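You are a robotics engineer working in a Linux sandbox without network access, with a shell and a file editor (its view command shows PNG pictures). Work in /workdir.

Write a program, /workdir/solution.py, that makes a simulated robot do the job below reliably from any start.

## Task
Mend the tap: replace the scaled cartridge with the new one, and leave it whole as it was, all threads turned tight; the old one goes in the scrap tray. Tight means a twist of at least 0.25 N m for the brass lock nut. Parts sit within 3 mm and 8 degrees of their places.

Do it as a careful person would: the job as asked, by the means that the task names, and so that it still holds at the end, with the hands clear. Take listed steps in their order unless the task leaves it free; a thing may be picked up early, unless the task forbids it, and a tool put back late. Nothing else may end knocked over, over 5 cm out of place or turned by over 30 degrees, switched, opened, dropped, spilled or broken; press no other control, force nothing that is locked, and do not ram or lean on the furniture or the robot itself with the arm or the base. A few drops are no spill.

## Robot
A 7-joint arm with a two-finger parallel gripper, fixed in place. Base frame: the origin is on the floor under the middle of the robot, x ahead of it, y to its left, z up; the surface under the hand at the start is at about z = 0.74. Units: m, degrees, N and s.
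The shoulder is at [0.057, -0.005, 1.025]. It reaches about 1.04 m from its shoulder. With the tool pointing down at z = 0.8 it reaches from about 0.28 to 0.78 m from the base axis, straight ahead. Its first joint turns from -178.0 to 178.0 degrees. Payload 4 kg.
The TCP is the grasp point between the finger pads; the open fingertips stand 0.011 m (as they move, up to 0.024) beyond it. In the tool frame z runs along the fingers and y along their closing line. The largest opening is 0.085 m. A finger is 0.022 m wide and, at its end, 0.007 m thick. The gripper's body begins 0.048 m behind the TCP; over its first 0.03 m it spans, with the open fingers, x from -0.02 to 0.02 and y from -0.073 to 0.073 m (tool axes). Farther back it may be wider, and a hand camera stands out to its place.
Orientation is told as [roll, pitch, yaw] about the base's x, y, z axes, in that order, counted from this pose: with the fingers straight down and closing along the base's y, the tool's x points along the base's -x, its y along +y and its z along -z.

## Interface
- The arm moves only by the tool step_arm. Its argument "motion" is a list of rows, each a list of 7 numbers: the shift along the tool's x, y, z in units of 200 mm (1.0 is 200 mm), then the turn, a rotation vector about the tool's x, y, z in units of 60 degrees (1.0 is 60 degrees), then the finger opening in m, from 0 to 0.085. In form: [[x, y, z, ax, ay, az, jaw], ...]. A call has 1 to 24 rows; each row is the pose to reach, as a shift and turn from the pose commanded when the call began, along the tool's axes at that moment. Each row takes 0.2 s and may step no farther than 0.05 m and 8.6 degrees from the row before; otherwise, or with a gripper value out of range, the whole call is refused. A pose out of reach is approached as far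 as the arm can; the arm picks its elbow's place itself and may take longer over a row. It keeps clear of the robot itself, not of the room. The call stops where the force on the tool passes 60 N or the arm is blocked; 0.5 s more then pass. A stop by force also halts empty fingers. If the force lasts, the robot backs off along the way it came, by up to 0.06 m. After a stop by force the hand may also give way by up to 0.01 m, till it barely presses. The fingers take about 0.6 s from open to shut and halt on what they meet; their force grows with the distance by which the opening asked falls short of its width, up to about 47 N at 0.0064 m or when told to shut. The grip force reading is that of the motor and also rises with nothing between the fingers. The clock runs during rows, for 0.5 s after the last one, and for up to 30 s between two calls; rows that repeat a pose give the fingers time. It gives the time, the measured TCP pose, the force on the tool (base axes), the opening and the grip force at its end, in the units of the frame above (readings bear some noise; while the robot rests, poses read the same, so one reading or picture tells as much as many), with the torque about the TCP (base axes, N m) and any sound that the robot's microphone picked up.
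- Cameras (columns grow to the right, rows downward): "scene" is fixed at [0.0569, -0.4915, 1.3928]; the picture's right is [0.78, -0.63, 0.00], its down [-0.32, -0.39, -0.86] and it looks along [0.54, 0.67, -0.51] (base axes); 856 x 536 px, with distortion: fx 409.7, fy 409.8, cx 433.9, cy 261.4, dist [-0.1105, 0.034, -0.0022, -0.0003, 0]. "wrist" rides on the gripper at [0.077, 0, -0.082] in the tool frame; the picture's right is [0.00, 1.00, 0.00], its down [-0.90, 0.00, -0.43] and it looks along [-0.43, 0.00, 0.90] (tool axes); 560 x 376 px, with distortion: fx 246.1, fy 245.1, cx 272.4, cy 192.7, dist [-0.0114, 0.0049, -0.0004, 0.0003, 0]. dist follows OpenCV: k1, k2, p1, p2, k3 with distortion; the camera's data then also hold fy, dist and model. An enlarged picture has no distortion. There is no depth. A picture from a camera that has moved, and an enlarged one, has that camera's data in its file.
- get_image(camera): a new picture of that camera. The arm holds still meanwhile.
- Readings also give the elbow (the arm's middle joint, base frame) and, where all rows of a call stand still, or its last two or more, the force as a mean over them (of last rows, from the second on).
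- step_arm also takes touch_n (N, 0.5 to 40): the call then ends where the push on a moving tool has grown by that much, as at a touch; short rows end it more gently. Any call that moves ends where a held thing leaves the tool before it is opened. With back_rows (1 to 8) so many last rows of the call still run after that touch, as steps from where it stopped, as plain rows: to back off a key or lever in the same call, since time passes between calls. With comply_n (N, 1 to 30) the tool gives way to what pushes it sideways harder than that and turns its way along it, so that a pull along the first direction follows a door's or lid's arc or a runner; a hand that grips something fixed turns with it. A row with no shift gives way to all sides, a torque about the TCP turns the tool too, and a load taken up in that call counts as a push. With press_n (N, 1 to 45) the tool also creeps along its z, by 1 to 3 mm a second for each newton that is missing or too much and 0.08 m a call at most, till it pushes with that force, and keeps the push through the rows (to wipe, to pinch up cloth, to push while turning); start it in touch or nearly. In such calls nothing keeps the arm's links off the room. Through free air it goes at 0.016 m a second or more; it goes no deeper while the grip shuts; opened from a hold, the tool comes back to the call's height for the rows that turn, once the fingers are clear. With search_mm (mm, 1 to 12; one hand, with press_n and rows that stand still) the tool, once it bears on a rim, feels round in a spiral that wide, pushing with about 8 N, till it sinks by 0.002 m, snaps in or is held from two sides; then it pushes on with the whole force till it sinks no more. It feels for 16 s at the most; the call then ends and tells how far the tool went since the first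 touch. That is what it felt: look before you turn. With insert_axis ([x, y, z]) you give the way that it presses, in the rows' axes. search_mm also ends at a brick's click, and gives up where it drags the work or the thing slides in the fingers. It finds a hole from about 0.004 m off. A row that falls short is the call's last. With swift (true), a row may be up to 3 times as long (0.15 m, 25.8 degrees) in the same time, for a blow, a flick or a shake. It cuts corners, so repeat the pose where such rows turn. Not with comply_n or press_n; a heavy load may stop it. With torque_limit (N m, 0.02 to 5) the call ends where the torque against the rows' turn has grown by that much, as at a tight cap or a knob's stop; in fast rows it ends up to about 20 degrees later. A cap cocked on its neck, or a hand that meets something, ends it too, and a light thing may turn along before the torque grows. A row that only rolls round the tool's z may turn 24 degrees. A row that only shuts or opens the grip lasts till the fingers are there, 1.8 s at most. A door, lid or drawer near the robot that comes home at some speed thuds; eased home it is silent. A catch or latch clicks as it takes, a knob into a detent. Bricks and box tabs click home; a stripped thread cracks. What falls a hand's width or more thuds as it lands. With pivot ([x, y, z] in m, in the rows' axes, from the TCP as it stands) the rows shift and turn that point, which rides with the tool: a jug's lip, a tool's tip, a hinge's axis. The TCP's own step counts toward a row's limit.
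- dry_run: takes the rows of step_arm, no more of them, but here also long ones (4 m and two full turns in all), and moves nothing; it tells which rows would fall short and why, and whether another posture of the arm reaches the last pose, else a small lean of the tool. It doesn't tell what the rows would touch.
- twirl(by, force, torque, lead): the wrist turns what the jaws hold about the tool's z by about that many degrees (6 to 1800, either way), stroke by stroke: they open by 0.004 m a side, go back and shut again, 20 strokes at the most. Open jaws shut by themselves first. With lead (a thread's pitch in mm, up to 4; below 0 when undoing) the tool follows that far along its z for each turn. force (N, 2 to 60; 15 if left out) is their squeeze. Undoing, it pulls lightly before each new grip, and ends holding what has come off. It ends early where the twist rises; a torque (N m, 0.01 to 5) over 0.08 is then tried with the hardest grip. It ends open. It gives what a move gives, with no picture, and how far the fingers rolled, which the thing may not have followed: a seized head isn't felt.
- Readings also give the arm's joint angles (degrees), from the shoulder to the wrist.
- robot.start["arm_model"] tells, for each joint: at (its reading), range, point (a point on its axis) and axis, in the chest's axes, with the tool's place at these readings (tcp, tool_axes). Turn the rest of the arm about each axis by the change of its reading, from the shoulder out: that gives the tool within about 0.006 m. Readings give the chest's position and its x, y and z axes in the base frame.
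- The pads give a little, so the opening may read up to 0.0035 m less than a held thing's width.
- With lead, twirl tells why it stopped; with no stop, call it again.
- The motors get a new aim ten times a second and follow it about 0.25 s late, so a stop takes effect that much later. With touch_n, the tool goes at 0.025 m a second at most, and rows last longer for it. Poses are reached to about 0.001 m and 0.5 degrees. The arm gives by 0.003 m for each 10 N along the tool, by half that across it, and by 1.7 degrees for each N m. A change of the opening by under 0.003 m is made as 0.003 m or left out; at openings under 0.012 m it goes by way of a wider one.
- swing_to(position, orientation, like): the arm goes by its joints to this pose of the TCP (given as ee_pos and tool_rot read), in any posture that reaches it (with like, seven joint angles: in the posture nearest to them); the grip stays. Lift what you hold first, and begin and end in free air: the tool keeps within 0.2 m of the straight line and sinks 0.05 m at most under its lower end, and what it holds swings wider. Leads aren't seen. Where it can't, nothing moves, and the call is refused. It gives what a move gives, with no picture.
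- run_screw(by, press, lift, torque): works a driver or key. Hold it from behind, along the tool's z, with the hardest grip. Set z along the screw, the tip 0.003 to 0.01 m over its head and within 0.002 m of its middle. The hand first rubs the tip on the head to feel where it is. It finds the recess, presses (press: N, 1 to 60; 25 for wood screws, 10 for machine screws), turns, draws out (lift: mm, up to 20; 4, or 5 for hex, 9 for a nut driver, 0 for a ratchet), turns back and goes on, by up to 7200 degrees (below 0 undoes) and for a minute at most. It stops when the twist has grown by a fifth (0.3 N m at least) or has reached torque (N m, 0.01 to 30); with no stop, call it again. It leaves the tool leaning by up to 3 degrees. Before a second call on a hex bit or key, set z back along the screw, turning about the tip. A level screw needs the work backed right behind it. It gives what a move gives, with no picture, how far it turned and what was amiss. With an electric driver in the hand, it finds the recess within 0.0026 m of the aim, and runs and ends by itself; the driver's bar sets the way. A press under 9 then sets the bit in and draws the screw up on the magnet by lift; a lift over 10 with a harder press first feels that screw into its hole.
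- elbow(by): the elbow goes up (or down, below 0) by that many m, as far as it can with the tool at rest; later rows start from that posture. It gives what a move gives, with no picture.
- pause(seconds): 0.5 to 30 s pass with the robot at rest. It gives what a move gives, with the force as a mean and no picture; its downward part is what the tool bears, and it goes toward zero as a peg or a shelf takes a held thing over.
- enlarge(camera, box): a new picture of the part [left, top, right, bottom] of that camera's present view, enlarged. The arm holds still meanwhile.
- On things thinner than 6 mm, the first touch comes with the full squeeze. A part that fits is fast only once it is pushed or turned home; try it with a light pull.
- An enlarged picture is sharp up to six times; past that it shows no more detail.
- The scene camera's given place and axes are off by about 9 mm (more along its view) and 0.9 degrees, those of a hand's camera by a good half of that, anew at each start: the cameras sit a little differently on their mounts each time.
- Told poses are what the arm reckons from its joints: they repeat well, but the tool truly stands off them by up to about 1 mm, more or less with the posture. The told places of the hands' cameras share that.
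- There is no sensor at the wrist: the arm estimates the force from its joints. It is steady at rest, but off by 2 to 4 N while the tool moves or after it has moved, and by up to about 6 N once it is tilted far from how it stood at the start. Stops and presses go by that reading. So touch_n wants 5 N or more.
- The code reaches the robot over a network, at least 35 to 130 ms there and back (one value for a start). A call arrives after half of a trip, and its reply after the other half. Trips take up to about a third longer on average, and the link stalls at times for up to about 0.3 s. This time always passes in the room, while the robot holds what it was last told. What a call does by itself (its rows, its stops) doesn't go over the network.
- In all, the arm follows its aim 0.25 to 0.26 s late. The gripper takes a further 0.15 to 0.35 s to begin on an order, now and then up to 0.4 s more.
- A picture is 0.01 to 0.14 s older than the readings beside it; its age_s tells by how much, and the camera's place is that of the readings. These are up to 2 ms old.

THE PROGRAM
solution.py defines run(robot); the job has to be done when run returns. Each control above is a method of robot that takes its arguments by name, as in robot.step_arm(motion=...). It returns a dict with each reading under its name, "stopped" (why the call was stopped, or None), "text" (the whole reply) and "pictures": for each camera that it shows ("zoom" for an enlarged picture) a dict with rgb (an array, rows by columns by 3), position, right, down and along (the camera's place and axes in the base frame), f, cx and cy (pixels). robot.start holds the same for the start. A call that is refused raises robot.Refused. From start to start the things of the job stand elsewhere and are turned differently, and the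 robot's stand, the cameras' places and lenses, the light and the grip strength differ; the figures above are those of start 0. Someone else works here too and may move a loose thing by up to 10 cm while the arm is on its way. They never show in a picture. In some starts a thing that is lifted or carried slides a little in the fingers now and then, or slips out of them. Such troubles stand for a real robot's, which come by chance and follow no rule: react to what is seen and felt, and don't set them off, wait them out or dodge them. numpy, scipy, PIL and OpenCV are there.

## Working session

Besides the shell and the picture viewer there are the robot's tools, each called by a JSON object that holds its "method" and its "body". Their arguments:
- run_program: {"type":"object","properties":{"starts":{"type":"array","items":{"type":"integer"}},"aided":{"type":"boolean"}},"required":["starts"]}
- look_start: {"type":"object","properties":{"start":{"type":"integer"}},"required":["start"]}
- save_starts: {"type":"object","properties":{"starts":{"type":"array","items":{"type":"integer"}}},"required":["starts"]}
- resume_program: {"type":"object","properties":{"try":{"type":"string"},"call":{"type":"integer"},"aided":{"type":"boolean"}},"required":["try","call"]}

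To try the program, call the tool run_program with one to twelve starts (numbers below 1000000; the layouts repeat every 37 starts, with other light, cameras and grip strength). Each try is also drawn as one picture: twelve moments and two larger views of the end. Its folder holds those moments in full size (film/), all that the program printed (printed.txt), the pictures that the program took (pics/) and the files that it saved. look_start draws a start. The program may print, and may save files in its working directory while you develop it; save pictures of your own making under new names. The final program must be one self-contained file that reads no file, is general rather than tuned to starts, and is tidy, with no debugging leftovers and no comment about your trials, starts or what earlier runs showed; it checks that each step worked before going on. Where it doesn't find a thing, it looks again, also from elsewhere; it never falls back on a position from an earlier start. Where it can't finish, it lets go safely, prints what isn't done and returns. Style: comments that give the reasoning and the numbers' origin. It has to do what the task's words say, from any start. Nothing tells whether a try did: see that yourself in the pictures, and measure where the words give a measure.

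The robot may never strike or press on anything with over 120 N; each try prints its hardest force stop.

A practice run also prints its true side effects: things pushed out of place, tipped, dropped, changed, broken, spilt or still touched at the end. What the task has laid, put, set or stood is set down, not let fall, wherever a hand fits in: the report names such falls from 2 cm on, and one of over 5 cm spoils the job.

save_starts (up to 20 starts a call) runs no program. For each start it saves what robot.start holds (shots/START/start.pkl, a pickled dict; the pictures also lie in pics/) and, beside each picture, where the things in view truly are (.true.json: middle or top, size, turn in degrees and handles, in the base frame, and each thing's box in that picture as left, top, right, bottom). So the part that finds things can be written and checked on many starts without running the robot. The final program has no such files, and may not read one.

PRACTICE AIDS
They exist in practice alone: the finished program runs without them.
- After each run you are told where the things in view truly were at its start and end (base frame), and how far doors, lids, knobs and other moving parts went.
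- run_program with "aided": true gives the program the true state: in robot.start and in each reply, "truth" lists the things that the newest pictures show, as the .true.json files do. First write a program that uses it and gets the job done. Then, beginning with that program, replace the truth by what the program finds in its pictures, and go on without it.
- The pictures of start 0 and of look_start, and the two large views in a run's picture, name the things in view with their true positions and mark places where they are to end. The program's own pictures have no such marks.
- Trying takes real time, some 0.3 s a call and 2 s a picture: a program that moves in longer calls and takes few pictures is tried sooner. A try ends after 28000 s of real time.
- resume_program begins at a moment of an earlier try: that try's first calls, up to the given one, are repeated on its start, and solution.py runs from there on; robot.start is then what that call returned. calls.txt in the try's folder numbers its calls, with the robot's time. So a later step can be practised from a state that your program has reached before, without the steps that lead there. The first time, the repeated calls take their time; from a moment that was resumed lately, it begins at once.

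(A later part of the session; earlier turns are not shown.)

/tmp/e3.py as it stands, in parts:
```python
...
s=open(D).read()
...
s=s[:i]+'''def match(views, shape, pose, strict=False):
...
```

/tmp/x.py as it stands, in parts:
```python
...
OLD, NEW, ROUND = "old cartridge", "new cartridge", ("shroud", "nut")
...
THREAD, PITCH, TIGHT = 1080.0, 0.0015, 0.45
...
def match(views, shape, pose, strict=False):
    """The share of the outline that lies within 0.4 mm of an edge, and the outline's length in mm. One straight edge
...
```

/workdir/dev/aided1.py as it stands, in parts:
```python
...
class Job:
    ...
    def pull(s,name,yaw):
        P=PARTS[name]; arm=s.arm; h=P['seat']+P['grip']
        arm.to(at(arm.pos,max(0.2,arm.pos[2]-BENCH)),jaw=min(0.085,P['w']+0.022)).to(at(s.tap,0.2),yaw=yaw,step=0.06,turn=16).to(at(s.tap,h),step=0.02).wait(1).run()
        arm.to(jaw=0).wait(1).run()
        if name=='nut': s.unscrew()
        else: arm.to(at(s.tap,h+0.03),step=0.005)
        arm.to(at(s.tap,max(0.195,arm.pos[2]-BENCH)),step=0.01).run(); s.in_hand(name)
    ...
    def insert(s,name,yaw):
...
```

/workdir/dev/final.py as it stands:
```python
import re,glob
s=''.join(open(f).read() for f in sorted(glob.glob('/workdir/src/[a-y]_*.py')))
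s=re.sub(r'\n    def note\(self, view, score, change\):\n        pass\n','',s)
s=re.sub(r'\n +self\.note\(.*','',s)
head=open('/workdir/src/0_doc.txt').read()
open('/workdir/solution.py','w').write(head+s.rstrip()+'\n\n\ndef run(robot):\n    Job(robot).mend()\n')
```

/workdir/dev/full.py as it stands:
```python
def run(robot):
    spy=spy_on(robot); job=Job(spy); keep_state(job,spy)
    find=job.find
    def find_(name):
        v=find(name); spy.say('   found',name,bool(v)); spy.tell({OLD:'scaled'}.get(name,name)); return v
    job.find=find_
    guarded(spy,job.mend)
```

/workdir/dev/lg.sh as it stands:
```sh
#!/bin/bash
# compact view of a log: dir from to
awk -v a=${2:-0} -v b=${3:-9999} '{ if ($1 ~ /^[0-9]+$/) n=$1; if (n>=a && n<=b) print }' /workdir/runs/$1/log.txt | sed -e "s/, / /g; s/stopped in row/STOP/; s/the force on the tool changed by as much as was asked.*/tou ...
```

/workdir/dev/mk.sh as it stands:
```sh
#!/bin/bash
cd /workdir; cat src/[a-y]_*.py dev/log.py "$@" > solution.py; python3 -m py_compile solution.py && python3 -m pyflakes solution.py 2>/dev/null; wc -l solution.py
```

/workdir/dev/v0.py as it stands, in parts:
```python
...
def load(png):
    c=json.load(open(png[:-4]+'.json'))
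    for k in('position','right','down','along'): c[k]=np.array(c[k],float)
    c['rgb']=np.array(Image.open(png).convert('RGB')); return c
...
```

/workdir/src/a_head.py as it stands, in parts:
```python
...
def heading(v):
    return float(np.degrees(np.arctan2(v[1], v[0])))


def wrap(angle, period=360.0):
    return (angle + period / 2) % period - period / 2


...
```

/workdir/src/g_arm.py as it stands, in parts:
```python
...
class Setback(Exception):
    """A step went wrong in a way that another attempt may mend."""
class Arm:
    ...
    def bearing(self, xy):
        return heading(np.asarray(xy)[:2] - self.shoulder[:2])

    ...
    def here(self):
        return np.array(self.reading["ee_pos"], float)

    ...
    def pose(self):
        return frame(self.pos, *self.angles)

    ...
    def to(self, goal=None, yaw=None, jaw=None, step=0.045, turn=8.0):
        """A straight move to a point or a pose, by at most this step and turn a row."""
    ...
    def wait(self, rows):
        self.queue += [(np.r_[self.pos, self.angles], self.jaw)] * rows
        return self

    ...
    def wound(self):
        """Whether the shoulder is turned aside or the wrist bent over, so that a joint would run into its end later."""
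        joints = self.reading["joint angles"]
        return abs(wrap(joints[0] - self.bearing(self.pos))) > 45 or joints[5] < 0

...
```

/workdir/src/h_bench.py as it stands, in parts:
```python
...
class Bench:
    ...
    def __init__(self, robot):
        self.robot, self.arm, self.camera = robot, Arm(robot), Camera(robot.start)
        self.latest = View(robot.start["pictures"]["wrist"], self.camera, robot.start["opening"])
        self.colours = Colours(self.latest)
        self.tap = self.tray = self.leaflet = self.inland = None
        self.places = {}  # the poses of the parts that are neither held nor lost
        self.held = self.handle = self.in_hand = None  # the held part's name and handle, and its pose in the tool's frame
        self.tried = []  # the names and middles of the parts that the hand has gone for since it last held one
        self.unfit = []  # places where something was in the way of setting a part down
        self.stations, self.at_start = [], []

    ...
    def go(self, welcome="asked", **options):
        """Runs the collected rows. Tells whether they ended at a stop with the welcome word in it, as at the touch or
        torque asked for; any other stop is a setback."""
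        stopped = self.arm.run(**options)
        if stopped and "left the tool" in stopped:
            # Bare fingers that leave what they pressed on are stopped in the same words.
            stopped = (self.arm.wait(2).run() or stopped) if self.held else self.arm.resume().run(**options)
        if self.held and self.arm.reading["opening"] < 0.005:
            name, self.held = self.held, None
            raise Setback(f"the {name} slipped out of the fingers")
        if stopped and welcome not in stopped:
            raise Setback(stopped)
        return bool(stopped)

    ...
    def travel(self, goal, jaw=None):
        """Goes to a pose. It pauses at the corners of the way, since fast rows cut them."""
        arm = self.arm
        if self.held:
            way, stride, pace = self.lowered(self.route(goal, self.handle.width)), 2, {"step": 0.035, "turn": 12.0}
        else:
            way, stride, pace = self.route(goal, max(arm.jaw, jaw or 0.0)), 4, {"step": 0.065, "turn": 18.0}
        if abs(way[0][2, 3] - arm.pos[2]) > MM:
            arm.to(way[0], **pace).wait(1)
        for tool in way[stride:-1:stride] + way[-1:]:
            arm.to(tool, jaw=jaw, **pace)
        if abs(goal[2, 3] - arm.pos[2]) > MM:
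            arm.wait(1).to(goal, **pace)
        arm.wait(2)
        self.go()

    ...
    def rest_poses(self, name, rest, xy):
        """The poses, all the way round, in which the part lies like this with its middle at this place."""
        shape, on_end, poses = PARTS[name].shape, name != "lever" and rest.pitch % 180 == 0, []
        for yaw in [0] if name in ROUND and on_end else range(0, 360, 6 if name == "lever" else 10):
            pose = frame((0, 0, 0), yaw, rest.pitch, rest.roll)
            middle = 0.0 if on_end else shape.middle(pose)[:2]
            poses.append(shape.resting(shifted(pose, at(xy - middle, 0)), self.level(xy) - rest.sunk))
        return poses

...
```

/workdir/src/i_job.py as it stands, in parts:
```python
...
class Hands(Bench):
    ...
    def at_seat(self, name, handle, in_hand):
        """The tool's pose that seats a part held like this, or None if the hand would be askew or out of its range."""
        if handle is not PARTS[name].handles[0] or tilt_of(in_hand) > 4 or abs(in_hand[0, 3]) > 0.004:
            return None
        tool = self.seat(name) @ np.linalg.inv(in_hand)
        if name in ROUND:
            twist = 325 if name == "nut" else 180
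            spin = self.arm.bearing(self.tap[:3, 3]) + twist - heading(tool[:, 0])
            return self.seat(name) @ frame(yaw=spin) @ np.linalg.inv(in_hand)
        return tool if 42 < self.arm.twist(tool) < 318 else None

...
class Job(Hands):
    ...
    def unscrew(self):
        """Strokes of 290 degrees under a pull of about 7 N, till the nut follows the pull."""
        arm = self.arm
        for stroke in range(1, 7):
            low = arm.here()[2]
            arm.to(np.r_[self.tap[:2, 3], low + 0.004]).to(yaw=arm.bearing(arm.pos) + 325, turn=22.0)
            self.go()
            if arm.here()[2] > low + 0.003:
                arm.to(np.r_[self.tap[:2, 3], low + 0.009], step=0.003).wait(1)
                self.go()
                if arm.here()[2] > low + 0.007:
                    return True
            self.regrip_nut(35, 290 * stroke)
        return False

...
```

```bash
cd /workdir; export OMP_NUM_THREADS=1; python3 - <<'E'
import glob,re,pickle,numpy as np
# rise per unscrew stroke, by stroke number
from collections import defaultdict
R=defaultdict(list)
for f in sorted(glob.glob('runs/0[34][0-9]_start*/log.txt')):
    prev=None;k=0
    for l in open(f):
        m=re.match(r'(\d+) (\S+) t\S+ n(\d+) \[(\S+) (\S+) (\S+)\]',l)
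        if not m: continue
        z=float(m[6])
        if m[2]=='grip_on_tap': k=0
        if m[2]=='unscrew' and int(m[3])>8 and 'out of reach' not in l:
            k+=1; R[k].append(round(z-prev,1))
        prev=z
for k in sorted(R): a=np.array(R[k]); print(k,len(a),np.percentile(a,[0,2,10,50,90,98,100]).round(1))
for f in sorted(glob.glob('runs/048_start209/p0[2-5]*.pkl')):
    r=pickle.load(open(f,'rb'))['reading']; print(f[18:],r['tool_rot'],r['joint angles'])
E
dev/lg.sh 048_start209 18 33 170 | grep -v -e '^   fit' -e '^  T'
```

```text
1 27 [0.6 0.6 1.1 1.5 3.  3.5 3.6]
2 24 [0.4 0.4 1.  1.4 1.8 2.5 2.6]
3 24 [0.2 0.5 1.2 1.4 1.9 2.7 3. ]
4 24 [2.8 2.9 3.4 4.4 5.  5.9 6.4]
5 1 [2.8 2.8 2.8 2.8 2.8 2.8 2.8]
6 1 [2.9 2.9 2.9 2.9 2.9 2.9 2.9]
p023_lift_clear_regard.pkl [-0.7, 48.1, 179.5] [28.9, 41.1, 45.1, 103.8, -109.8, 25.7, 94.7]
p035_lift_clear_regard.pkl [0.2, 47.7, -179.5] [27.9, 41.0, 43.7, 103.6, -109.4, 25.1, 95.5]
p050_recover_locate.pkl [0.1, 28.1, 179.9] [-1.4, 4.2, -1.0, 91.4, 0.0, 56.2, 0.3]
p052_sightings_examine.pkl [0.0, 0.0, -168.2] [8.7, 35.0, -4.7, 90.7, 3.3, 54.5, -2.6]
p054_sightings_examine.pkl [-0.2, 0.0, 167.7] [-10.9, 27.3, 2.1, 104.7, -1.6, 48.1, 1.6]
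p056_sightings_examine.pkl [-0.2, -0.1, 166.6] [-12.0, 42.9, 3.0, 74.6, -2.5, 62.6, 2.0]
18 reach_down t38.8 n6 [743.4 1.5 166.8] [-0.3 48.3 179.8] F [-0.5 0.4 0.4] Tz -0.03 op 60.4 0 q7 100 {'touch_n': 7} 
19 grip_on_tap t40.5 n2 [743.0 -0.5 167.0] [0 48.2 179.7] F [0.12 -1.42 0.5] Tz 0.01 op 42.0 62 q7 100  
20 strain t42.3 n6 [743.1 -0.5 167.1] [0 47.8 179.7] F [4.17 -2.58 -14.37] Tz -0.08 op 42.0 62 q7 99  
21 strain t43.8 n5 [744.3 0.8 188.8] [-0.7 48.1 179.4] F [-0.27 -0.26 -1.11] Tz -0.07 op 42.0 61 q7 95  ['heard: pop']
22 lift_clear t44.8 n2 [743.5 1.3 190.9] [-0.7 48.1 179.5] F [0.2 0.5 -1.0] Tz -0.11 op 42.0 62 q7 95  
   note regard [0.6088] [-2.1 -0.4 -2.6] [0 5.3 0]
24 dry every row is in reach
25 touch_down t49.0 n15 [610.8 114.8 64.9] [-0.2 43.2 -168.4] F [0.18 -0.4 -0.08] Tz 0.11 op 42.0 62 q7 122  
26 touch_down t51.6 n8 [611.7 115.3 27.6] [-0.3 43.2 -168.4] F [-0.7 0.1 1.4] Tz 0.03 op 42.0 62 q7 124 {'touch_n': 6} ['STOP 8: touch
27 set_down t53.0 n2 [611.3 115.0 27.4] [-0.3 43.2 -168.4] F [0.14 0.17 0.51] Tz -0.03 op 60.8 0 q7 124  
28 rise t54.1 n3 [610.7 114.6 78.0] [-0.2 43.2 -168.4] F [1.2 0.3 -0.4] Tz -0.16 op 60.8 0 q7 121  
=== done take_off lever True tap [749.6 -0.1 0]
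29 grip_on_tap t56.8 n9 [744.2 0.1 174.5] [0 47.8 -180.0] F [-0.15 -0.19 1.01] Tz 0.04 op 73.6 0 q7 98  
30 reach_down t59.4 n6 [743.9 0.4 128.6] [0 47.7 -179.9] F [0.5 -1.0 0.1] Tz 0.18 op 73.6 0 q7 106 {'touch_n': 7} 
31 grip_on_tap t60.9 n2 [743.7 -0.5 128.6] [0.2 47.7 -179.9] F [0.02 -0.31 0.75] Tz -0.17 op 54.8 61 q7 106  
32 strain t62.7 n6 [743.8 -0.5 128.7] [0.2 47.5 -179.9] F [4.39 0.04 -16.01] Tz -0.22 op 54.8 61 q7 105  
33 strain t64.2 n5 [744.4 -0.3 151.1] [0.2 47.8 -179.5] F [1.0 0.04 -0.28] Tz -0.11 op 54.8 61 q7 102  ['heard: pop']
```

```bash
cd /workdir; python3 - <<'E'
import json,glob
f=sorted(glob.glob('shots/1001/pics/*scene*.true.json')+glob.glob('shots/1001/*scene*.true.json'))
print(f[:1]); d=json.load(open(f[0]))
for t in (d if isinstance(d,list) else d.get('things',d)): print(json.dumps(t)[:420])
E
dev/lg.sh 048_start189 20 200 120 | grep -v -e '^   fit' -e '^  T' | awk '/take_off lever/{p=1} /take_off shroud/{p=0} /put_on nut/{p=1} /put_on shroud/{p=0} p' | grep -e grip_on -e touch_down -e ' pick' -e ' bring' -e lower_onto; echo; grep -h "torque_limit" runs/048_start*/log.txt | grep stopped | cut -c1-230
```

```text
['shots/1001/pics/000_scene.true.json']
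{"name": "new cartridge", "centre": [0.498, -0.056, 0.775], "size": [0.035, 0.038, 0.071], "yaw": -70.0, "tilt": 0, "foot_top_z": [0.74, 0.811]}
{"name": "chrome dome shroud", "centre": [0.6, 0.05, 0.861], "size": [0.055, 0.055, 0.032], "yaw": -90.0, "tilt": 0, "foot_top_z": [0.845, 0.878]}
{"name": "chrome mixer lever", "centre": [0.563, 0.05, 0.897], "size": [0.042, 0.117, 0.031], "yaw": -90.0, "tilt": 0, "foot_top_z": [0.881, 0.913]}
{"name": "scrap tray", "top": [0.565, 0.27, 0.744], "size": [0.124, 0.094], "yaw": -89.0}
26 grip_on_tap t48.6 n8 [150.4 -550.0 172.0] [-0.3 0 8.9] F [1.3 1.89 -0.59] Tz 0.04 op 73.3 0 q7 -64  
28 grip_on_tap t53.2 n2 [150.2 -549.7 126.8] [-0.2 0 9.0] F [1.83 1.09 0.17] Tz 0 op 55.1 29 q7 -62  
32 touch_down t61.9 n17 [246.9 -361.5 56.2] [0.1 0 56.8] F [1.68 0.94 -1.52] Tz 0.03 op 55.1 28 q7 -27  
33 touch_down t64.3 n8 [247.1 -362.0 21.4] [0.1 0 56.8] F [1.1 0.8 -1.4] Tz -0.06 op 55.1 29 q7 -23 {'touch_n': 6} ['STO
153 pick t324.2 n5 [244.9 -361.4 64.0] [-0.2 -0.1 117.7] F [1.1 0.92 -0.93] Tz 0.05 op 73.3 0 q7 12  
156 pick t329.1 n2 [244.4 -360.9 22.4] [-0.1 -0.1 117.7] F [1.86 1.19 -0.31] Tz 0.01 op 54.9 28 q7 13  
157 pick t331.3 n7 [244.3 -361.0 52.8] [-0.1 0 117.7] F [3.2 0.5 -1.4] Tz -0.03 op 54.9 28 q7 12 {'touch_n': 25} 
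159 bring t335.8 n14 [150.3 -547.7 191.5] [-0.1 0 100.2] F [1.43 0.47 -0.43] Tz 0.11 op 54.9 28 q7 10  
162 lower_onto_tap t340.4 n8 [150.0 -548.1 128.7] [-0.1 -0.2 99.7] F [2.0 0.4 0] Tz 0.09 op 54.9 28 q7 11 {'touch_n': 7}

147 screw t315.1 n24 [149.5 -550.3 130.0] [-0.2, 0.1, 38.3] F [2.6, -1.0, -1.2] Tz -0.19 op 48.1 28 q7 -37 {'torque_limit': 0.45} ['stopped in row 22: the torque grew by the amount asked; the commanded pose is now the measured one
148 screw t316.2 n9 [149.5 -550.3 129.9] [-0.2, 0.1, 37.6] F [1.3, -0.7, -1.0] Tz -0.45 op 48.1 28 q7 -37 {'torque_limit': 0.45} ['stopped in row 3: the torque grew by the amount asked; the commanded pose is now the measured one']
169 screw t395.2 n24 [750.3 0.6 131.2] [-0.2, 0.2, 107.6] F [0.1, 1.5, 2.5] Tz -0.54 op 48.0 59 q7 -64 {'torque_limit': 0.45} ['stopped in row 24: the torque grew by the amount asked; the commanded pose is now the measured one']
170 screw t396.3 n9 [750.3 0.7 131.1] [-0.2, 0.1, 107.1] F [-0.4, 1.8, 1.8] Tz -0.21 op 48.0 59 q7 -64 {'torque_limit': 0.45} ['stopped in row 3: the torque grew by the amount asked; the commanded pose is now the measured one']
```

```bash
cd /workdir; export OMP_NUM_THREADS=1; grep -h "fit SHROUD" runs/04[18]_start*/log.txt | sed 's/.*\] \[//' | awk '{printf "%s ",$3}'; echo; for f in runs/04[18]_start*/log.txt; do awk '/put_on nut/{p=1} /put_on shroud/{p=0} p&&/note look_again/{printf "%s ",$NF}' $f; done; echo; python3 - <<'E'
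import pickle,glob
from PIL import Image
fs=[f for f in sorted(glob.glob('runs/048_start189/p15*.pkl'))]; print([f[18:] for f in fs])
ims=[Image.fromarray(list(pickle.load(open(f,'rb'))['pictures'].values())[0]['rgb']) for f in fs[:3]]
W=Image.new('RGB',(3*480,322))
for k,i in enumerate(ims): W.paste(i.resize((480,322)),(480*k,0))
W.save('pics/shroud_marks.png')
E
```

```text
0.6] 88.5] 1.2] -0.7] -1.2] -0.9] -1.8] -0.4] 0.5] -0.9] 0.2] -2.4] -1.0] 0.4] 0.8] -0.4] -1.8] -1.0] -1.1] -2.0] -1.3] 2.5] -0.6] 
0.4] -1.1] 0.6] -0.4] -1.3] -0.8] -0.7] -0.1] -0.4] 1.0] 0.8] -0.5] -0.8] 0.0] 0.7] 
['p152_sightings_examine.pkl', 'p154_pick_look_again.pkl', 'p158_pick_regard.pkl']
```

View /workdir/pics/shroud_marks.png

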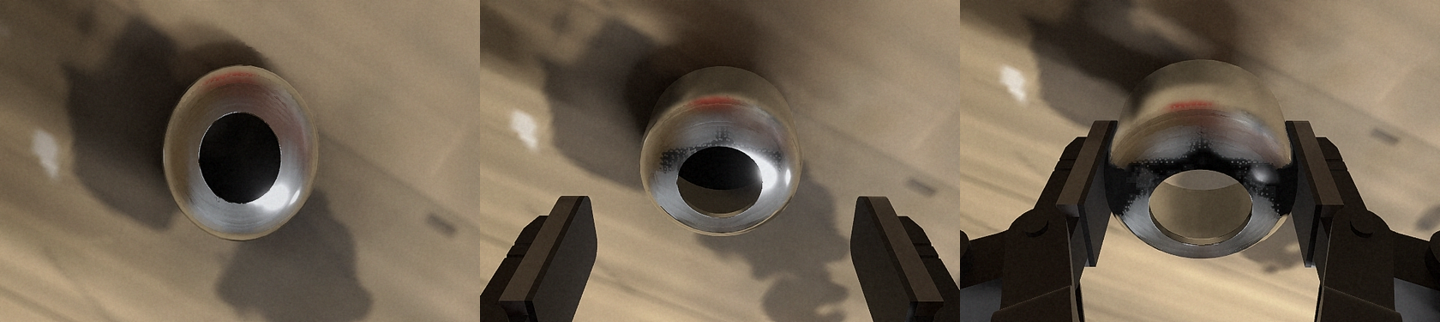

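```bash
cd /workdir; cp -r src src_047; cat dev/ed.py; python3 - <<'E'
import sys; sys.path.insert(0,'dev')
def sub(f,a,b):
    p='/workdir/src/'+f; s=open(p).read(); assert s.count(a)==1,(f,a,s.count(a)); open(p,'w').write(s.replace(a,b))
sub('g_arm.py','''        """Whether the shoulder is turned aside or the wrist bent over, so that a joint would run into its end later."""
        joints = self.reading["joint angles"]
        return abs(wrap(joints[0] - self.bearing(self.pos))) > 45 or joints[5] < 0''','''        """Whether the shoulder is turned aside, the forearm rolled or the wrist bent over, so that a joint would run
        into its end later."""
        joints = self.reading["joint angles"]
        return abs(wrap(joints[0] - self.bearing(self.pos))) > 45 or abs(joints[4]) > 90 or joints[5] < 0''')
sub('i_job.py','''        """Strokes of 290 degrees under a pull of about 7 N, till the nut follows the pull."""''','''        """Strokes of 290 degrees under a pull of about 7 N, till the nut follows the pull. On its thread it rises by
        only 1.2 mm a stroke."""''')
sub('i_job.py','''            if arm.here()[2] > low + 0.003:
                arm.to(np.r_[self.tap[:2, 3], low + 0.009], step=0.003).wait(1)
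                self.go()
                if arm.here()[2] > low + 0.007:''','''            if arm.here()[2] > low + 0.003 or 290 * stroke > THREAD:
                arm.to(np.r_[self.tap[:2, 3], low + 0.009], step=0.003).wait(1)
                self.go()
                if arm.here()[2] > low + 0.006:''')
sub('i_job.py','''            twist = 325 if name == "nut" else 180
''','''            # The nut starts with a whole stroke ahead of it; the shroud goes back turned as it was.
            twist = 325 if name == "nut" else np.clip(self.arm.twist(tool), 60, 300)
''')
sub('h_bench.py','''        self.tried = []  #''','''        self.headings = {}  # of the parts when last held, since round ones have no mark to tell theirs by
        self.tried = []  #''')
sub('h_bench.py','''        if self.held and self.arm.reading["opening"] < 0.005:
            name, self.held = self.held, None
            raise Setback(f"the {name} slipped out of the fingers")
''','''        if self.held:
            self.headings[self.held] = heading((self.arm.pose() @ self.in_hand)[:, 0])
            if self.arm.reading["opening"] < 0.005:
                name, self.held = self.held, None
                raise Setback(f"the {name} slipped out of the fingers")
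''')
sub('h_bench.py','''for yaw in [0] if name in ROUND and on_end else''','''for yaw in [self.headings.get(name, 0)] if name in ROUND and on_end else''')
E
python3 - <<'E'
import pickle,glob,numpy as np
# how often would the new criterion fire, in logged pictures' readings?
from collections import Counter
c=Counter(); v=[]
for f in glob.glob('/workdir/runs/04[18]_start*/p*.pkl'):
    if any(k in f for k in('survey','locate','sightings_','see_tray')) and 'examine' not in f:
        r=pickle.load(open(f,'rb'))['reading']; v.append(abs(r['joint angles'][4]))
print(len(v),np.percentile(v,[50,90,99,100]))
E
dev/mk.sh dev/main.py dev/full.py
```

```text
def sub(f,a,b):
    s=open(f).read(); assert s.count(a)==1,(f,a[:60],s.count(a)); open(f,'w').write(s.replace(a,b))
130 [ 6.55 25.53 33.1  34.9 ]
1896 solution.py
```

{"method": "run_program", "body": {"starts": [209,189,196,246,226,206], "aided": true}}

```text
start 209: the program ran to its end; ended at 394 s after 190 calls; force stops 0; side effects: none; picture: runs/049_start209/film.png
truly, at the start (base frame, m): new cartridge middle [0.686, -0.151, 0.775], turned 10.0 degrees; chrome dome shroud middle [0.75, 0.0, 0.861], turned -90.0 degrees; chrome mixer lever middle [0.713, 0.0, 0.897], turned -90.0 degrees; scrap tray top [0.707, 0.262, 0.744], turned -103.0 degrees
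truly, at the end (base frame, m): chrome dome shroud middle [0.75, 0.0, 0.861], turned -90.0 degrees; chrome mixer lever middle [0.713, 0.0, 0.897], turned -91.0 degrees; scaled cartridge middle [0.71, 0.264, 0.779], turned 21.0 degrees; scrap tray top [0.707, 0.262, 0.744], turned -103.0 degrees; scrap tray middle [0.707, 0.262, 0.755], turned -103.0 degrees; mixer tap leaflet middle [1.021, -0.168, 0.873], turned -88.0 degrees
[190] The tap is mended, and the old cartridge is in the tray.

start 189: the program ran to its end; ended at 471 s after 243 calls; force stops 0; side effects: none; picture: runs/049_start189/film.png
truly, at the start (base frame, m): new cartridge middle [0.045, -0.679, 0.775], turned -105.0 degrees; chrome dome shroud middle [0.15, -0.55, 0.861], turned 180.0 degrees; chrome mixer lever middle [0.15, -0.513, 0.897], turned 180.0 degrees; scrap tray top [0.36, -0.493, 0.744], turned 143.0 degrees
truly, at the end (base frame, m): chrome dome shroud middle [0.15, -0.55, 0.861], turned -179.0 degrees; chrome mixer lever middle [0.15, -0.513, 0.897], turned -180.0 degrees; scaled cartridge middle [0.363, -0.495, 0.779], turned -69.0 degrees; scrap tray top [0.36, -0.493, 0.744], turned 143.0 degrees; scrap tray middle [0.36, -0.493, 0.755], turned 143.0 degrees; mixer tap leaflet middle [0.018, -0.841, 0.873], turned -179.0 degrees
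[84] Setback: the new cartridge slipped out of the fingers.
[243] The tap is mended, and the old cartridge is in the tray.

start 196: the program ran to its end; ended at 366 s after 184 calls; force stops 0; side effects: none; picture: runs/049_start196/film.png
truly, at the start (base frame, m): new cartridge middle [0.761, 0.028, 0.775], turned 131.0 degrees; chrome dome shroud middle [0.7, 0.15, 0.861], turned -90.0 degrees; chrome mixer lever middle [0.663, 0.15, 0.897], turned -90.0 degrees; scrap tray top [0.623, 0.39, 0.744], turned -121.0 degrees
truly, at the end (base frame, m): chrome dome shroud middle [0.7, 0.15, 0.861], turned -87.0 degrees; chrome mixer lever middle [0.663, 0.151, 0.897], turned -90.0 degrees; scaled cartridge middle [0.626, 0.39, 0.779], turned 23.0 degrees; scrap tray top [0.623, 0.39, 0.744], turned -121.0 degrees; scrap tray middle [0.623, 0.39, 0.755], turned -121.0 degrees; mixer tap leaflet middle [0.978, -0.011, 0.873], turned -80.0 degrees
[184] The tap is mended, and the old cartridge is in the tray.

start 246: the program ran to its end; ended at 419 s after 211 calls; force stops 0; side effects: none; picture: runs/049_start246/film.png
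truly, at the start (base frame, m): new cartridge middle [0.686, -0.151, 0.775], turned 10.0 degrees; chrome dome shroud middle [0.75, 0.0, 0.861], turned -90.0 degrees; chrome mixer lever middle [0.713, 0.0, 0.897], turned -90.0 degrees; scrap tray top [0.707, 0.262, 0.744], turned -103.0 degrees
truly, at the end (base frame, m): chrome dome shroud middle [0.75, 0.0, 0.861], turned -87.0 degrees; chrome mixer lever middle [0.713, 0.001, 0.897], turned -91.0 degrees; scaled cartridge middle [0.708, 0.264, 0.779], turned 22.0 degrees; scrap tray top [0.707, 0.262, 0.744], turned -103.0 degrees; scrap tray middle [0.707, 0.262, 0.755], turned -103.0 degrees; mixer tap leaflet middle [1.021, -0.167, 0.873], turned -88.0 degrees
[108] Setback: the nut is no longer where it was.
[211] The tap is mended, and the old cartridge is in the tray.

start 226: the program ran to its end; ended at 349 s after 172 calls; force stops 0; side effects: none; picture: runs/049_start226/film.png
truly, at the start (base frame, m): new cartridge middle [0.045, -0.679, 0.775], turned -105.0 degrees; chrome dome shroud middle [0.15, -0.55, 0.861], turned 180.0 degrees; chrome mixer lever middle [0.15, -0.513, 0.897], turned 180.0 degrees; scrap tray top [0.36, -0.493, 0.744], turned 143.0 degrees
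truly, at the end (base frame, m): chrome dome shroud middle [0.15, -0.55, 0.861], turned 179.0 degrees; chrome mixer lever middle [0.149, -0.513, 0.897], turned -179.0 degrees; scaled cartridge middle [0.361, -0.496, 0.779], turned -67.0 degrees; scrap tray top [0.36, -0.493, 0.744], turned 143.0 degrees; scrap tray middle [0.36, -0.493, 0.755], turned 143.0 degrees; mixer tap leaflet middle [0.018, -0.841, 0.873], turned -179.0 degrees
[172] The tap is mended, and the old cartridge is in the tray.

start 206: the program ran to its end; ended at 355 s after 183 calls; force stops 0; side effects: none; picture: runs/049_start206/film.png
truly, at the start (base frame, m): new cartridge middle [0.092, -0.341, 0.775], turned -170.0 degrees; chrome dome shroud middle [0.05, -0.55, 0.861], turned 180.0 degrees; chrome mixer lever middle [0.05, -0.513, 0.897], turned 180.0 degrees; scrap tray top [0.316, -0.521, 0.744], turned 175.0 degrees
truly, at the end (base frame, m): chrome dome shroud middle [0.05, -0.55, 0.861], turned -179.0 degrees; chrome mixer lever middle [0.05, -0.513, 0.897], turned -179.0 degrees; scaled cartridge middle [0.316, -0.524, 0.779], turned -63.0 degrees; scrap tray top [0.316, -0.521, 0.744], turned 175.0 degrees; scrap tray middle [0.316, -0.521, 0.755], turned 175.0 degrees
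[183] The tap is mended, and the old cartridge is in the tray.
```

```bash
cd /workdir; python3 - <<'E'
import glob,re
for f in sorted(glob.glob('runs/049_start*/log.txt')):
    prev=None; tot=0; out=[]
    for l in open(f):
        m=re.match(r'(\d+) (\S+) t\S+ n(\d+) \[(\S+) (\S+) (\S+)\] \[(\S+), (\S+), (\S+)\].* Tz (\S+)',l)
        if not m: continue
        y=float(m[9])
        if 'torque_limit' in l:
            d=(prev-y)%360; d=d-360 if d>340 else d; tot+=d
            if 'torque grew' in l: out.append(f"stop after {tot:.0f} deg (+{d:.1f}) Tz {m[10]}")
        prev=y
    print(f[9:17],out)
E
python3 dev/final.py; python3 -m py_compile solution.py; wc -l solution.py; grep -n -i -E "note\(|pickle|open\(|truth|start [0-9]|trial|debug|TODO" solution.py; grep -n "print(" solution.py; awk 'length>140' solution.py | wc -l; tail -22 solution.py
```

```text
start189 ['stop after 1164 deg (+4.1) Tz 0.02', 'stop after 1164 deg (+0.4) Tz 0.25']
start196 ['stop after 1080 deg (+210.0) Tz -0.13', 'stop after 1081 deg (+0.8) Tz -0.1']
start206 ['stop after 1084 deg (+214.2) Tz -0.35', 'stop after 1084 deg (+0.9) Tz -0.36']
start209 ['stop after 1086 deg (+215.8) Tz -0.51', 'stop after 1086 deg (+0.6) Tz -0.06']
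start226 ['stop after 1077 deg (+206.9) Tz -0.05', 'stop after 1078 deg (+1.0) Tz -0.23']
start246 ['stop after 1076 deg (+205.9) Tz -0.24', 'stop after 1080 deg (+4.1) Tz 0.09']
1807 solution.py
1781:            print(f"Setback: {setback}.")
1801:                print("Not done: " + "; ".join(left[0] for left in steps[index:]) + ".")
1803:        print("The tap is mended, and the old cartridge is in the tray.")
2
        for _ in range(12):
            if self.succeeds(step, *names):
                return True
            if not any(self.succeeds(self.recover) for _ in range(3)) and self.held:
                self.succeeds(self.let_go)
        return False

    def mend(self):
        steps = [("find the tap", self.survey)]
        steps += [(f"take the {name} off", self.take_off, name) for name in ("lever", "shroud", "nut")]
        steps += [("put the old cartridge in the tray", self.scrap)]
        steps += [(f"put the {name} on", self.put_on, name) for name in (NEW, "nut", "shroud", "lever")]
        steps += [("check the tap", self.inspect)]
        for index, (_, *step) in enumerate(steps):
            if not self.attempt(*step):
                print("Not done: " + "; ".join(left[0] for left in steps[index:]) + ".")
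                return
        print("The tap is mended, and the old cartridge is in the tray.")


def run(robot):
    Job(robot).mend()
```

{"method": "run_program", "body": {"starts": [212,213,214,215,216,217,218,219,220,221,222,223], "aided": false}}

```text
start 212: the program ran to its end; ended at 472 s after 253 calls; force stops 0; side effects: none; picture: runs/050_start212/film.png
truly, at the start (base frame, m): new cartridge middle [0.622, -0.325, 0.775], turned 107.0 degrees; chrome dome shroud middle [0.6, -0.05, 0.861], turned -90.0 degrees; chrome mixer lever middle [0.563, -0.05, 0.897], turned -90.0 degrees; scrap tray top [0.632, 0.202, 0.744], turned -79.0 degrees
truly, at the end (base frame, m): chrome dome shroud middle [0.6, -0.05, 0.861], turned -93.0 degrees; chrome mixer lever middle [0.563, -0.05, 0.897], turned -90.0 degrees; scaled cartridge middle [0.637, 0.202, 0.779], turned 30.0 degrees; scrap tray top [0.632, 0.202, 0.744], turned -79.0 degrees; scrap tray middle [0.632, 0.202, 0.755], turned -79.0 degrees; mixer tap leaflet middle [0.854, -0.277, 0.873], turned -91.0 degrees
Setback: the nut slipped out of the fingers.
Setback: the new cartridge slipped out of the fingers.
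The tap is mended, and the old cartridge is in the tray.

start 213: the program ran to its end; ended at 376 s after 177 calls; force stops 0; side effects: none; picture: runs/050_start213/film.png
truly, at the start (base frame, m): new cartridge middle [0.503, -0.059, 0.775], turned 149.0 degrees; chrome dome shroud middle [0.65, -0.05, 0.861], turned -90.0 degrees; chrome mixer lever middle [0.613, -0.05, 0.897], turned -90.0 degrees; scrap tray top [0.623, 0.148, 0.744], turned -52.0 degrees
truly, at the end (base frame, m): chrome dome shroud middle [0.65, -0.05, 0.861], turned -90.0 degrees; chrome mixer lever middle [0.613, -0.051, 0.897], turned -89.0 degrees; scaled cartridge middle [0.623, 0.148, 0.779], turned 20.0 degrees; scrap tray top [0.623, 0.148, 0.744], turned -52.0 degrees; scrap tray middle [0.623, 0.148, 0.755], turned -52.0 degrees; mixer tap leaflet middle [0.891, -0.315, 0.873], turned -74.0 degrees
The tap is mended, and the old cartridge is in the tray.

start 214: the program ran to its end; ended at 342 s after 173 calls; force stops 0; side effects: none; picture: runs/050_start214/film.png
truly, at the start (base frame, m): new cartridge middle [0.554, -0.293, 0.775], turned -107.0 degrees; chrome dome shroud middle [0.65, -0.05, 0.861], turned -90.0 degrees; chrome mixer lever middle [0.613, -0.05, 0.897], turned -90.0 degrees; scrap tray top [0.609, 0.149, 0.744], turned -116.0 degrees
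truly, at the end (base frame, m): chrome dome shroud middle [0.65, -0.05, 0.861], turned -93.0 degrees; chrome mixer lever middle [0.613, -0.051, 0.897], turned -89.0 degrees; scaled cartridge middle [0.609, 0.149, 0.779], turned 20.0 degrees; scrap tray top [0.609, 0.149, 0.744], turned -116.0 degrees; scrap tray middle [0.609, 0.149, 0.755], turned -116.0 degrees; mixer tap leaflet middle [0.888, -0.234, 0.873], turned -104.0 degrees
The tap is mended, and the old cartridge is in the tray.

start 215: the program ran to its end; ended at 460 s after 232 calls; force stops 0; side effects: none; picture: runs/050_start215/film.png
truly, at the start (base frame, m): new cartridge middle [0.486, -0.175, 0.775], turned 177.0 degrees; chrome dome shroud middle [0.6, 0.1, 0.861], turned -90.0 degrees; chrome mixer lever middle [0.563, 0.1, 0.897], turned -90.0 degrees; scrap tray top [0.486, 0.223, 0.744], turned -115.0 degrees
truly, at the end (base frame, m): chrome dome shroud middle [0.6, 0.1, 0.861], turned -93.0 degrees; chrome mixer lever middle [0.563, 0.099, 0.897], turned -88.0 degrees; scaled cartridge middle [0.49, 0.226, 0.779], turned 19.0 degrees; scrap tray top [0.486, 0.223, 0.744], turned -115.0 degrees; scrap tray middle [0.486, 0.223, 0.755], turned -115.0 degrees
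Setback: the nut slipped out of the fingers.
Setback: the shroud slipped out of the fingers.
The tap is mended, and the old cartridge is in the tray.

start 216: the program ran to its end; ended at 348 s after 174 calls; force stops 0; side effects: none; picture: runs/050_start216/film.png
truly, at the start (base frame, m): new cartridge middle [0.643, -0.25, 0.775], turned -153.0 degrees; chrome dome shroud middle [0.6, -0.05, 0.861], turned -90.0 degrees; chrome mixer lever middle [0.563, -0.05, 0.897], turned -90.0 degrees; scrap tray top [0.691, 0.153, 0.744], turned -124.0 degrees
truly, at the end (base frame, m): chrome dome shroud middle [0.6, -0.05, 0.861], turned -91.0 degrees; chrome mixer lever middle [0.563, -0.052, 0.897], turned -87.0 degrees; scaled cartridge middle [0.694, 0.155, 0.779], turned 24.0 degrees; scrap tray top [0.691, 0.153, 0.744], turned -124.0 degrees; scrap tray middle [0.691, 0.153, 0.755], turned -124.0 degrees; mixer tap leaflet middle [0.866, -0.177, 0.873], turned -86.0 degrees
The tap is mended, and the old cartridge is in the tray.

start 217: the program ran to its end; ended at 380 s after 182 calls; force stops 0; side effects: none; picture: runs/050_start217/film.png
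truly, at the start (base frame, m): new cartridge middle [0.511, -0.127, 0.775], turned 180.0 degrees; chrome dome shroud middle [0.7, 0.0, 0.861], turned -90.0 degrees; chrome mixer lever middle [0.663, 0.0, 0.897], turned -90.0 degrees; scrap tray top [0.624, 0.177, 0.744], turned -78.0 degrees
truly, at the end (base frame, m): chrome dome shroud middle [0.7, 0.0, 0.861], turned -90.0 degrees; chrome mixer lever middle [0.663, 0.001, 0.897], turned -91.0 degrees; scaled cartridge middle [0.629, 0.179, 0.779], turned 17.0 degrees; scrap tray top [0.624, 0.177, 0.744], turned -78.0 degrees; scrap tray middle [0.624, 0.177, 0.755], turned -78.0 degrees
The tap is mended, and the old cartridge is in the tray.

start 218: the program ran to its end; ended at 362 s after 176 calls; force stops 0; side effects: none; picture: runs/050_start218/film.png
truly, at the start (base frame, m): new cartridge middle [0.577, 0.032, 0.775], turned 36.0 degrees; chrome dome shroud middle [0.65, 0.15, 0.861], turned -90.0 degrees; chrome mixer lever middle [0.613, 0.15, 0.897], turned -90.0 degrees; scrap tray top [0.605, 0.327, 0.744], turned -116.0 degrees
truly, at the end (base frame, m): chrome dome shroud middle [0.65, 0.15, 0.861], turned -93.0 degrees; chrome mixer lever middle [0.613, 0.15, 0.897], turned -89.0 degrees; scaled cartridge middle [0.606, 0.329, 0.779], turned 17.0 degrees; scrap tray top [0.605, 0.327, 0.744], turned -116.0 degrees; scrap tray middle [0.605, 0.327, 0.755], turned -116.0 degrees
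The tap is mended, and the old cartridge is in the tray.

start 219: the program ran to its end; ended at 357 s after 177 calls; force stops 0; side effects: none; picture: runs/050_start219/film.png
truly, at the start (base frame, m): new cartridge middle [0.562, -0.14, 0.775], turned -113.0 degrees; chrome dome shroud middle [0.65, 0.0, 0.861], turned -90.0 degrees; chrome mixer lever middle [0.613, 0.0, 0.897], turned -90.0 degrees; scrap tray top [0.619, 0.214, 0.744], turned -96.0 degrees
truly, at the end (base frame, m): chrome dome shroud middle [0.65, 0.0, 0.861], turned -89.0 degrees; chrome mixer lever middle [0.613, -0.001, 0.897], turned -88.0 degrees; scaled cartridge middle [0.624, 0.217, 0.779], turned 23.0 degrees; scrap tray top [0.619, 0.214, 0.744], turned -96.0 degrees; scrap tray middle [0.619, 0.214, 0.755], turned -96.0 degrees
The tap is mended, and the old cartridge is in the tray.

start 220: the program ran to its end; ended at 358 s after 175 calls; force stops 0; side effects: none; picture: runs/050_start220/film.png
truly, at the start (base frame, m): new cartridge middle [0.729, -0.114, 0.775], turned -177.0 degrees; chrome dome shroud middle [0.65, 0.0, 0.861], turned -90.0 degrees; chrome mixer lever middle [0.613, 0.0, 0.897], turned -90.0 degrees; scrap tray top [0.725, 0.208, 0.744], turned -125.0 degrees
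truly, at the end (base frame, m): chrome dome shroud middle [0.65, 0.0, 0.861], turned -90.0 degrees; chrome mixer lever middle [0.613, -0.001, 0.897], turned -89.0 degrees; scaled cartridge middle [0.728, 0.209, 0.779], turned 24.0 degrees; scrap tray top [0.725, 0.208, 0.744], turned -125.0 degrees; scrap tray middle [0.725, 0.208, 0.755], turned -125.0 degrees; mixer tap leaflet middle [0.917, -0.117, 0.873], turned -88.0 degrees
The tap is mended, and the old cartridge is in the tray.

start 221: the program ran to its end; ended at 354 s after 174 calls; force stops 0; side effects: none; picture: runs/050_start221/film.png
truly, at the start (base frame, m): new cartridge middle [0.452, -0.118, 0.775], turned 150.0 degrees; chrome dome shroud middle [0.6, -0.05, 0.861], turned -90.0 degrees; chrome mixer lever middle [0.563, -0.05, 0.897], turned -90.0 degrees; scrap tray top [0.624, 0.193, 0.744], turned -91.0 degrees
truly, at the end (base frame, m): chrome dome shroud middle [0.6, -0.05, 0.861], turned -93.0 degrees; chrome mixer lever middle [0.563, -0.051, 0.897], turned -88.0 degrees; scaled cartridge middle [0.627, 0.192, 0.779], turned 24.0 degrees; scrap tray top [0.624, 0.193, 0.744], turned -91.0 degrees; scrap tray middle [0.624, 0.193, 0.755], turned -91.0 degrees
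The tap is mended, and the old cartridge is in the tray.

start 222: the program ran to its end; ended at 362 s after 178 calls; force stops 0; side effects: none; picture: runs/050_start222/film.png
truly, at the start (base frame, m): new cartridge middle [0.712, -0.084, 0.775], turned 90.0 degrees; chrome dome shroud middle [0.65, 0.05, 0.861], turned -90.0 degrees; chrome mixer lever middle [0.613, 0.05, 0.897], turned -90.0 degrees; scrap tray top [0.655, 0.228, 0.744], turned -104.0 degrees
truly, at the end (base frame, m): chrome dome shroud middle [0.65, 0.05, 0.861], turned -86.0 degrees; chrome mixer lever middle [0.613, 0.05, 0.897], turned -90.0 degrees; scaled cartridge middle [0.659, 0.228, 0.779], turned 16.0 degrees; scrap tray top [0.655, 0.228, 0.744], turned -104.0 degrees; scrap tray middle [0.655, 0.228, 0.755], turned -104.0 degrees
The tap is mended, and the old cartridge is in the tray.

start 223: the program ran to its end; ended at 477 s after 248 calls; force stops 0; side effects: none; picture: runs/050_start223/film.png
truly, at the start (base frame, m): new cartridge middle [0.647, -0.175, 0.775], turned 179.0 degrees; chrome dome shroud middle [0.65, 0.1, 0.861], turned -90.0 degrees; chrome mixer lever middle [0.613, 0.1, 0.897], turned -90.0 degrees; scrap tray top [0.626, 0.277, 0.744], turned -66.0 degrees
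truly, at the end (base frame, m): chrome dome shroud middle [0.65, 0.1, 0.861], turned -89.0 degrees; chrome mixer lever middle [0.613, 0.101, 0.897], turned -91.0 degrees; scaled cartridge middle [0.627, 0.277, 0.779], turned 16.0 degrees; scrap tray top [0.626, 0.277, 0.744], turned -66.0 degrees; scrap tray middle [0.626, 0.277, 0.755], turned -66.0 degrees; mixer tap leaflet middle [0.876, -0.039, 0.873], turned -95.0 degrees
Setback: stopped in row 6: the held thing left the tool; the commanded pose is now the measured one.
Setback: the nut is no longer where it was.
The tap is mended, and the old cartridge is in the tray.
```

```bash
cd /workdir; cp solution.py dev/fallback_050.py; dev/lg.sh 049_start189 170 215 150 | grep -e screw -e regrip | tail -12; python3 - <<'E'
import glob,re
rows=[]
for f in sorted(glob.glob('runs/0[2-4]*_start*/log.txt')):
    prev=None; tot=0; last=None
    for l in open(f):
        m=re.match(r'(\d+) (\S+) t\S+ n(\d+) \[(\S+) (\S+) (\S+)\] \[(\S+), (\S+), (\S+)\].* Tz (\S+) op (\S+) (\d+)',l)
        if not m: continue
        y=float(m[9])
        if m[2]=='lower_onto_tap': tot=0
        if 'torque_limit' in l and m[2]=='screw' and prev is not None:
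            d=(prev-y)%360; d=d-360 if d>340 else d; tot+=d; last=(int(m[12]),round(tot),'torque grew' in l,f[5:17].split('/')[0])
        prev=y
    if last: rows.append(last)
rows.sort(); print(len(rows)); print(rows[:22]); print([r for r in rows[22:] if abs(r[1]-1080)>25 or not r[2]])
E
```

```text
185 regrip_nut t364.5 n3 [150.1 -551.5 130.9] [0.2 0.1 -45.6] F [1.53 0.02 -1.81] Tz 0.01 op 65.5 0 q7 -114  
186 regrip_nut t369.6 n15 [149.3 -550.6 131.5] [0.1 0.3 -115.5] F [1.8 1.1 -2.1] Tz 0.28 op 65.5 0 q7 112  
187 regrip_nut t371.6 n2 [149.8 -550.6 131.4] [0.1 0.4 -115.5] F [1.67 0.9 -1.9] Tz 0.29 op 48.9 29 q7 112  
188 screw t372.6 n2 [149.8 -550.6 131.4] [0.1 0.3 -115.5] F [1.6 2.0 1.8] Tz 0.29 op 48.9 29 q7 112  
189 screw t378.7 n24 [148.4 -550.7 129.7] [0.1 0 20.3] F [-0.5 3.0 1.5] Tz 0.42 op 48.1 27 q7 -47 {'torque_limit': 0.45} 
190 screw t382.4 n13 [150.7 -550.4 128.5] [0.2 0.2 -45.3] F [3.3 3.5 -0.7] Tz 0.34 op 48.9 29 q7 -107 {'torque_limit': 0.45} 
191 regrip_nut t384.0 n3 [150.0 -551.1 128.5] [0.2 0.1 -45.8] F [1.43 0.39 -0.68] Tz -0.03 op 66.0 0 q7 -108  
192 regrip_nut t389.1 n15 [149.3 -550.6 129.8] [0.1 0.4 -115.5] F [0.9 0.2 -1.4] Tz 0.1 op 66.0 0 q7 109  
193 regrip_nut t391.0 n2 [149.8 -550.8 130.1] [0.1 0.3 -115.6] F [0.68 0.12 -1.44] Tz 0.24 op 48.4 29 q7 109  
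194 screw t392.1 n2 [149.8 -550.8 130.0] [0.1 0.3 -115.6] F [-0.5 2.2 4.5] Tz 0 op 48.4 29 q7 109  
195 screw t393.4 n24 [149.3 -551.6 129.5] [-0.2 0 -119.7] F [1.6 2.7 -1.2] Tz 0.02 op 48.9 28 q7 105 {'torque_limit': 0.45} ['STOP 4: the torque grew 
196 screw t394.6 n9 [149.3 -551.5 129.4] [-0.1 0 -120.1] F [1.8 1.4 -1.6] Tz 0.25 op 48.9 29 q7 105 {'torque_limit': 0.45} ['STOP 3: the torque grew b
38
[(28, 1077, True, '048_start189'), (28, 1079, True, '038_start141'), (29, 1164, True, '029_start128'), (29, 1164, True, '049_start189'), (31, 1093, True, '041_start156'), (37, 1083, True, '041_start157'), (38, 1081, True, '038_start139'), (38, 1084, True, '041_start162'), (39, 1077, True, '038_start138'), (39, 1079, True, '029_start127'), (39, 1081, True, '029_start123'), (39, 1088, True, '041_start163'), (39, 1091, True, '038_start136'), (40, 1080, True, '049_start246'), (41, 1078, True, '038_start133'), (42, 1093, True, '041_start152'), (44, 1084, True, '041_start154'), (45, 1086, True, '041_start160'), (45, 1090, True, '029_start130'), (46, 1076, True, '041_start153'), (46, 1080, True, '038_start137'), (46, 1081, True, '038_start140')]
[]
```

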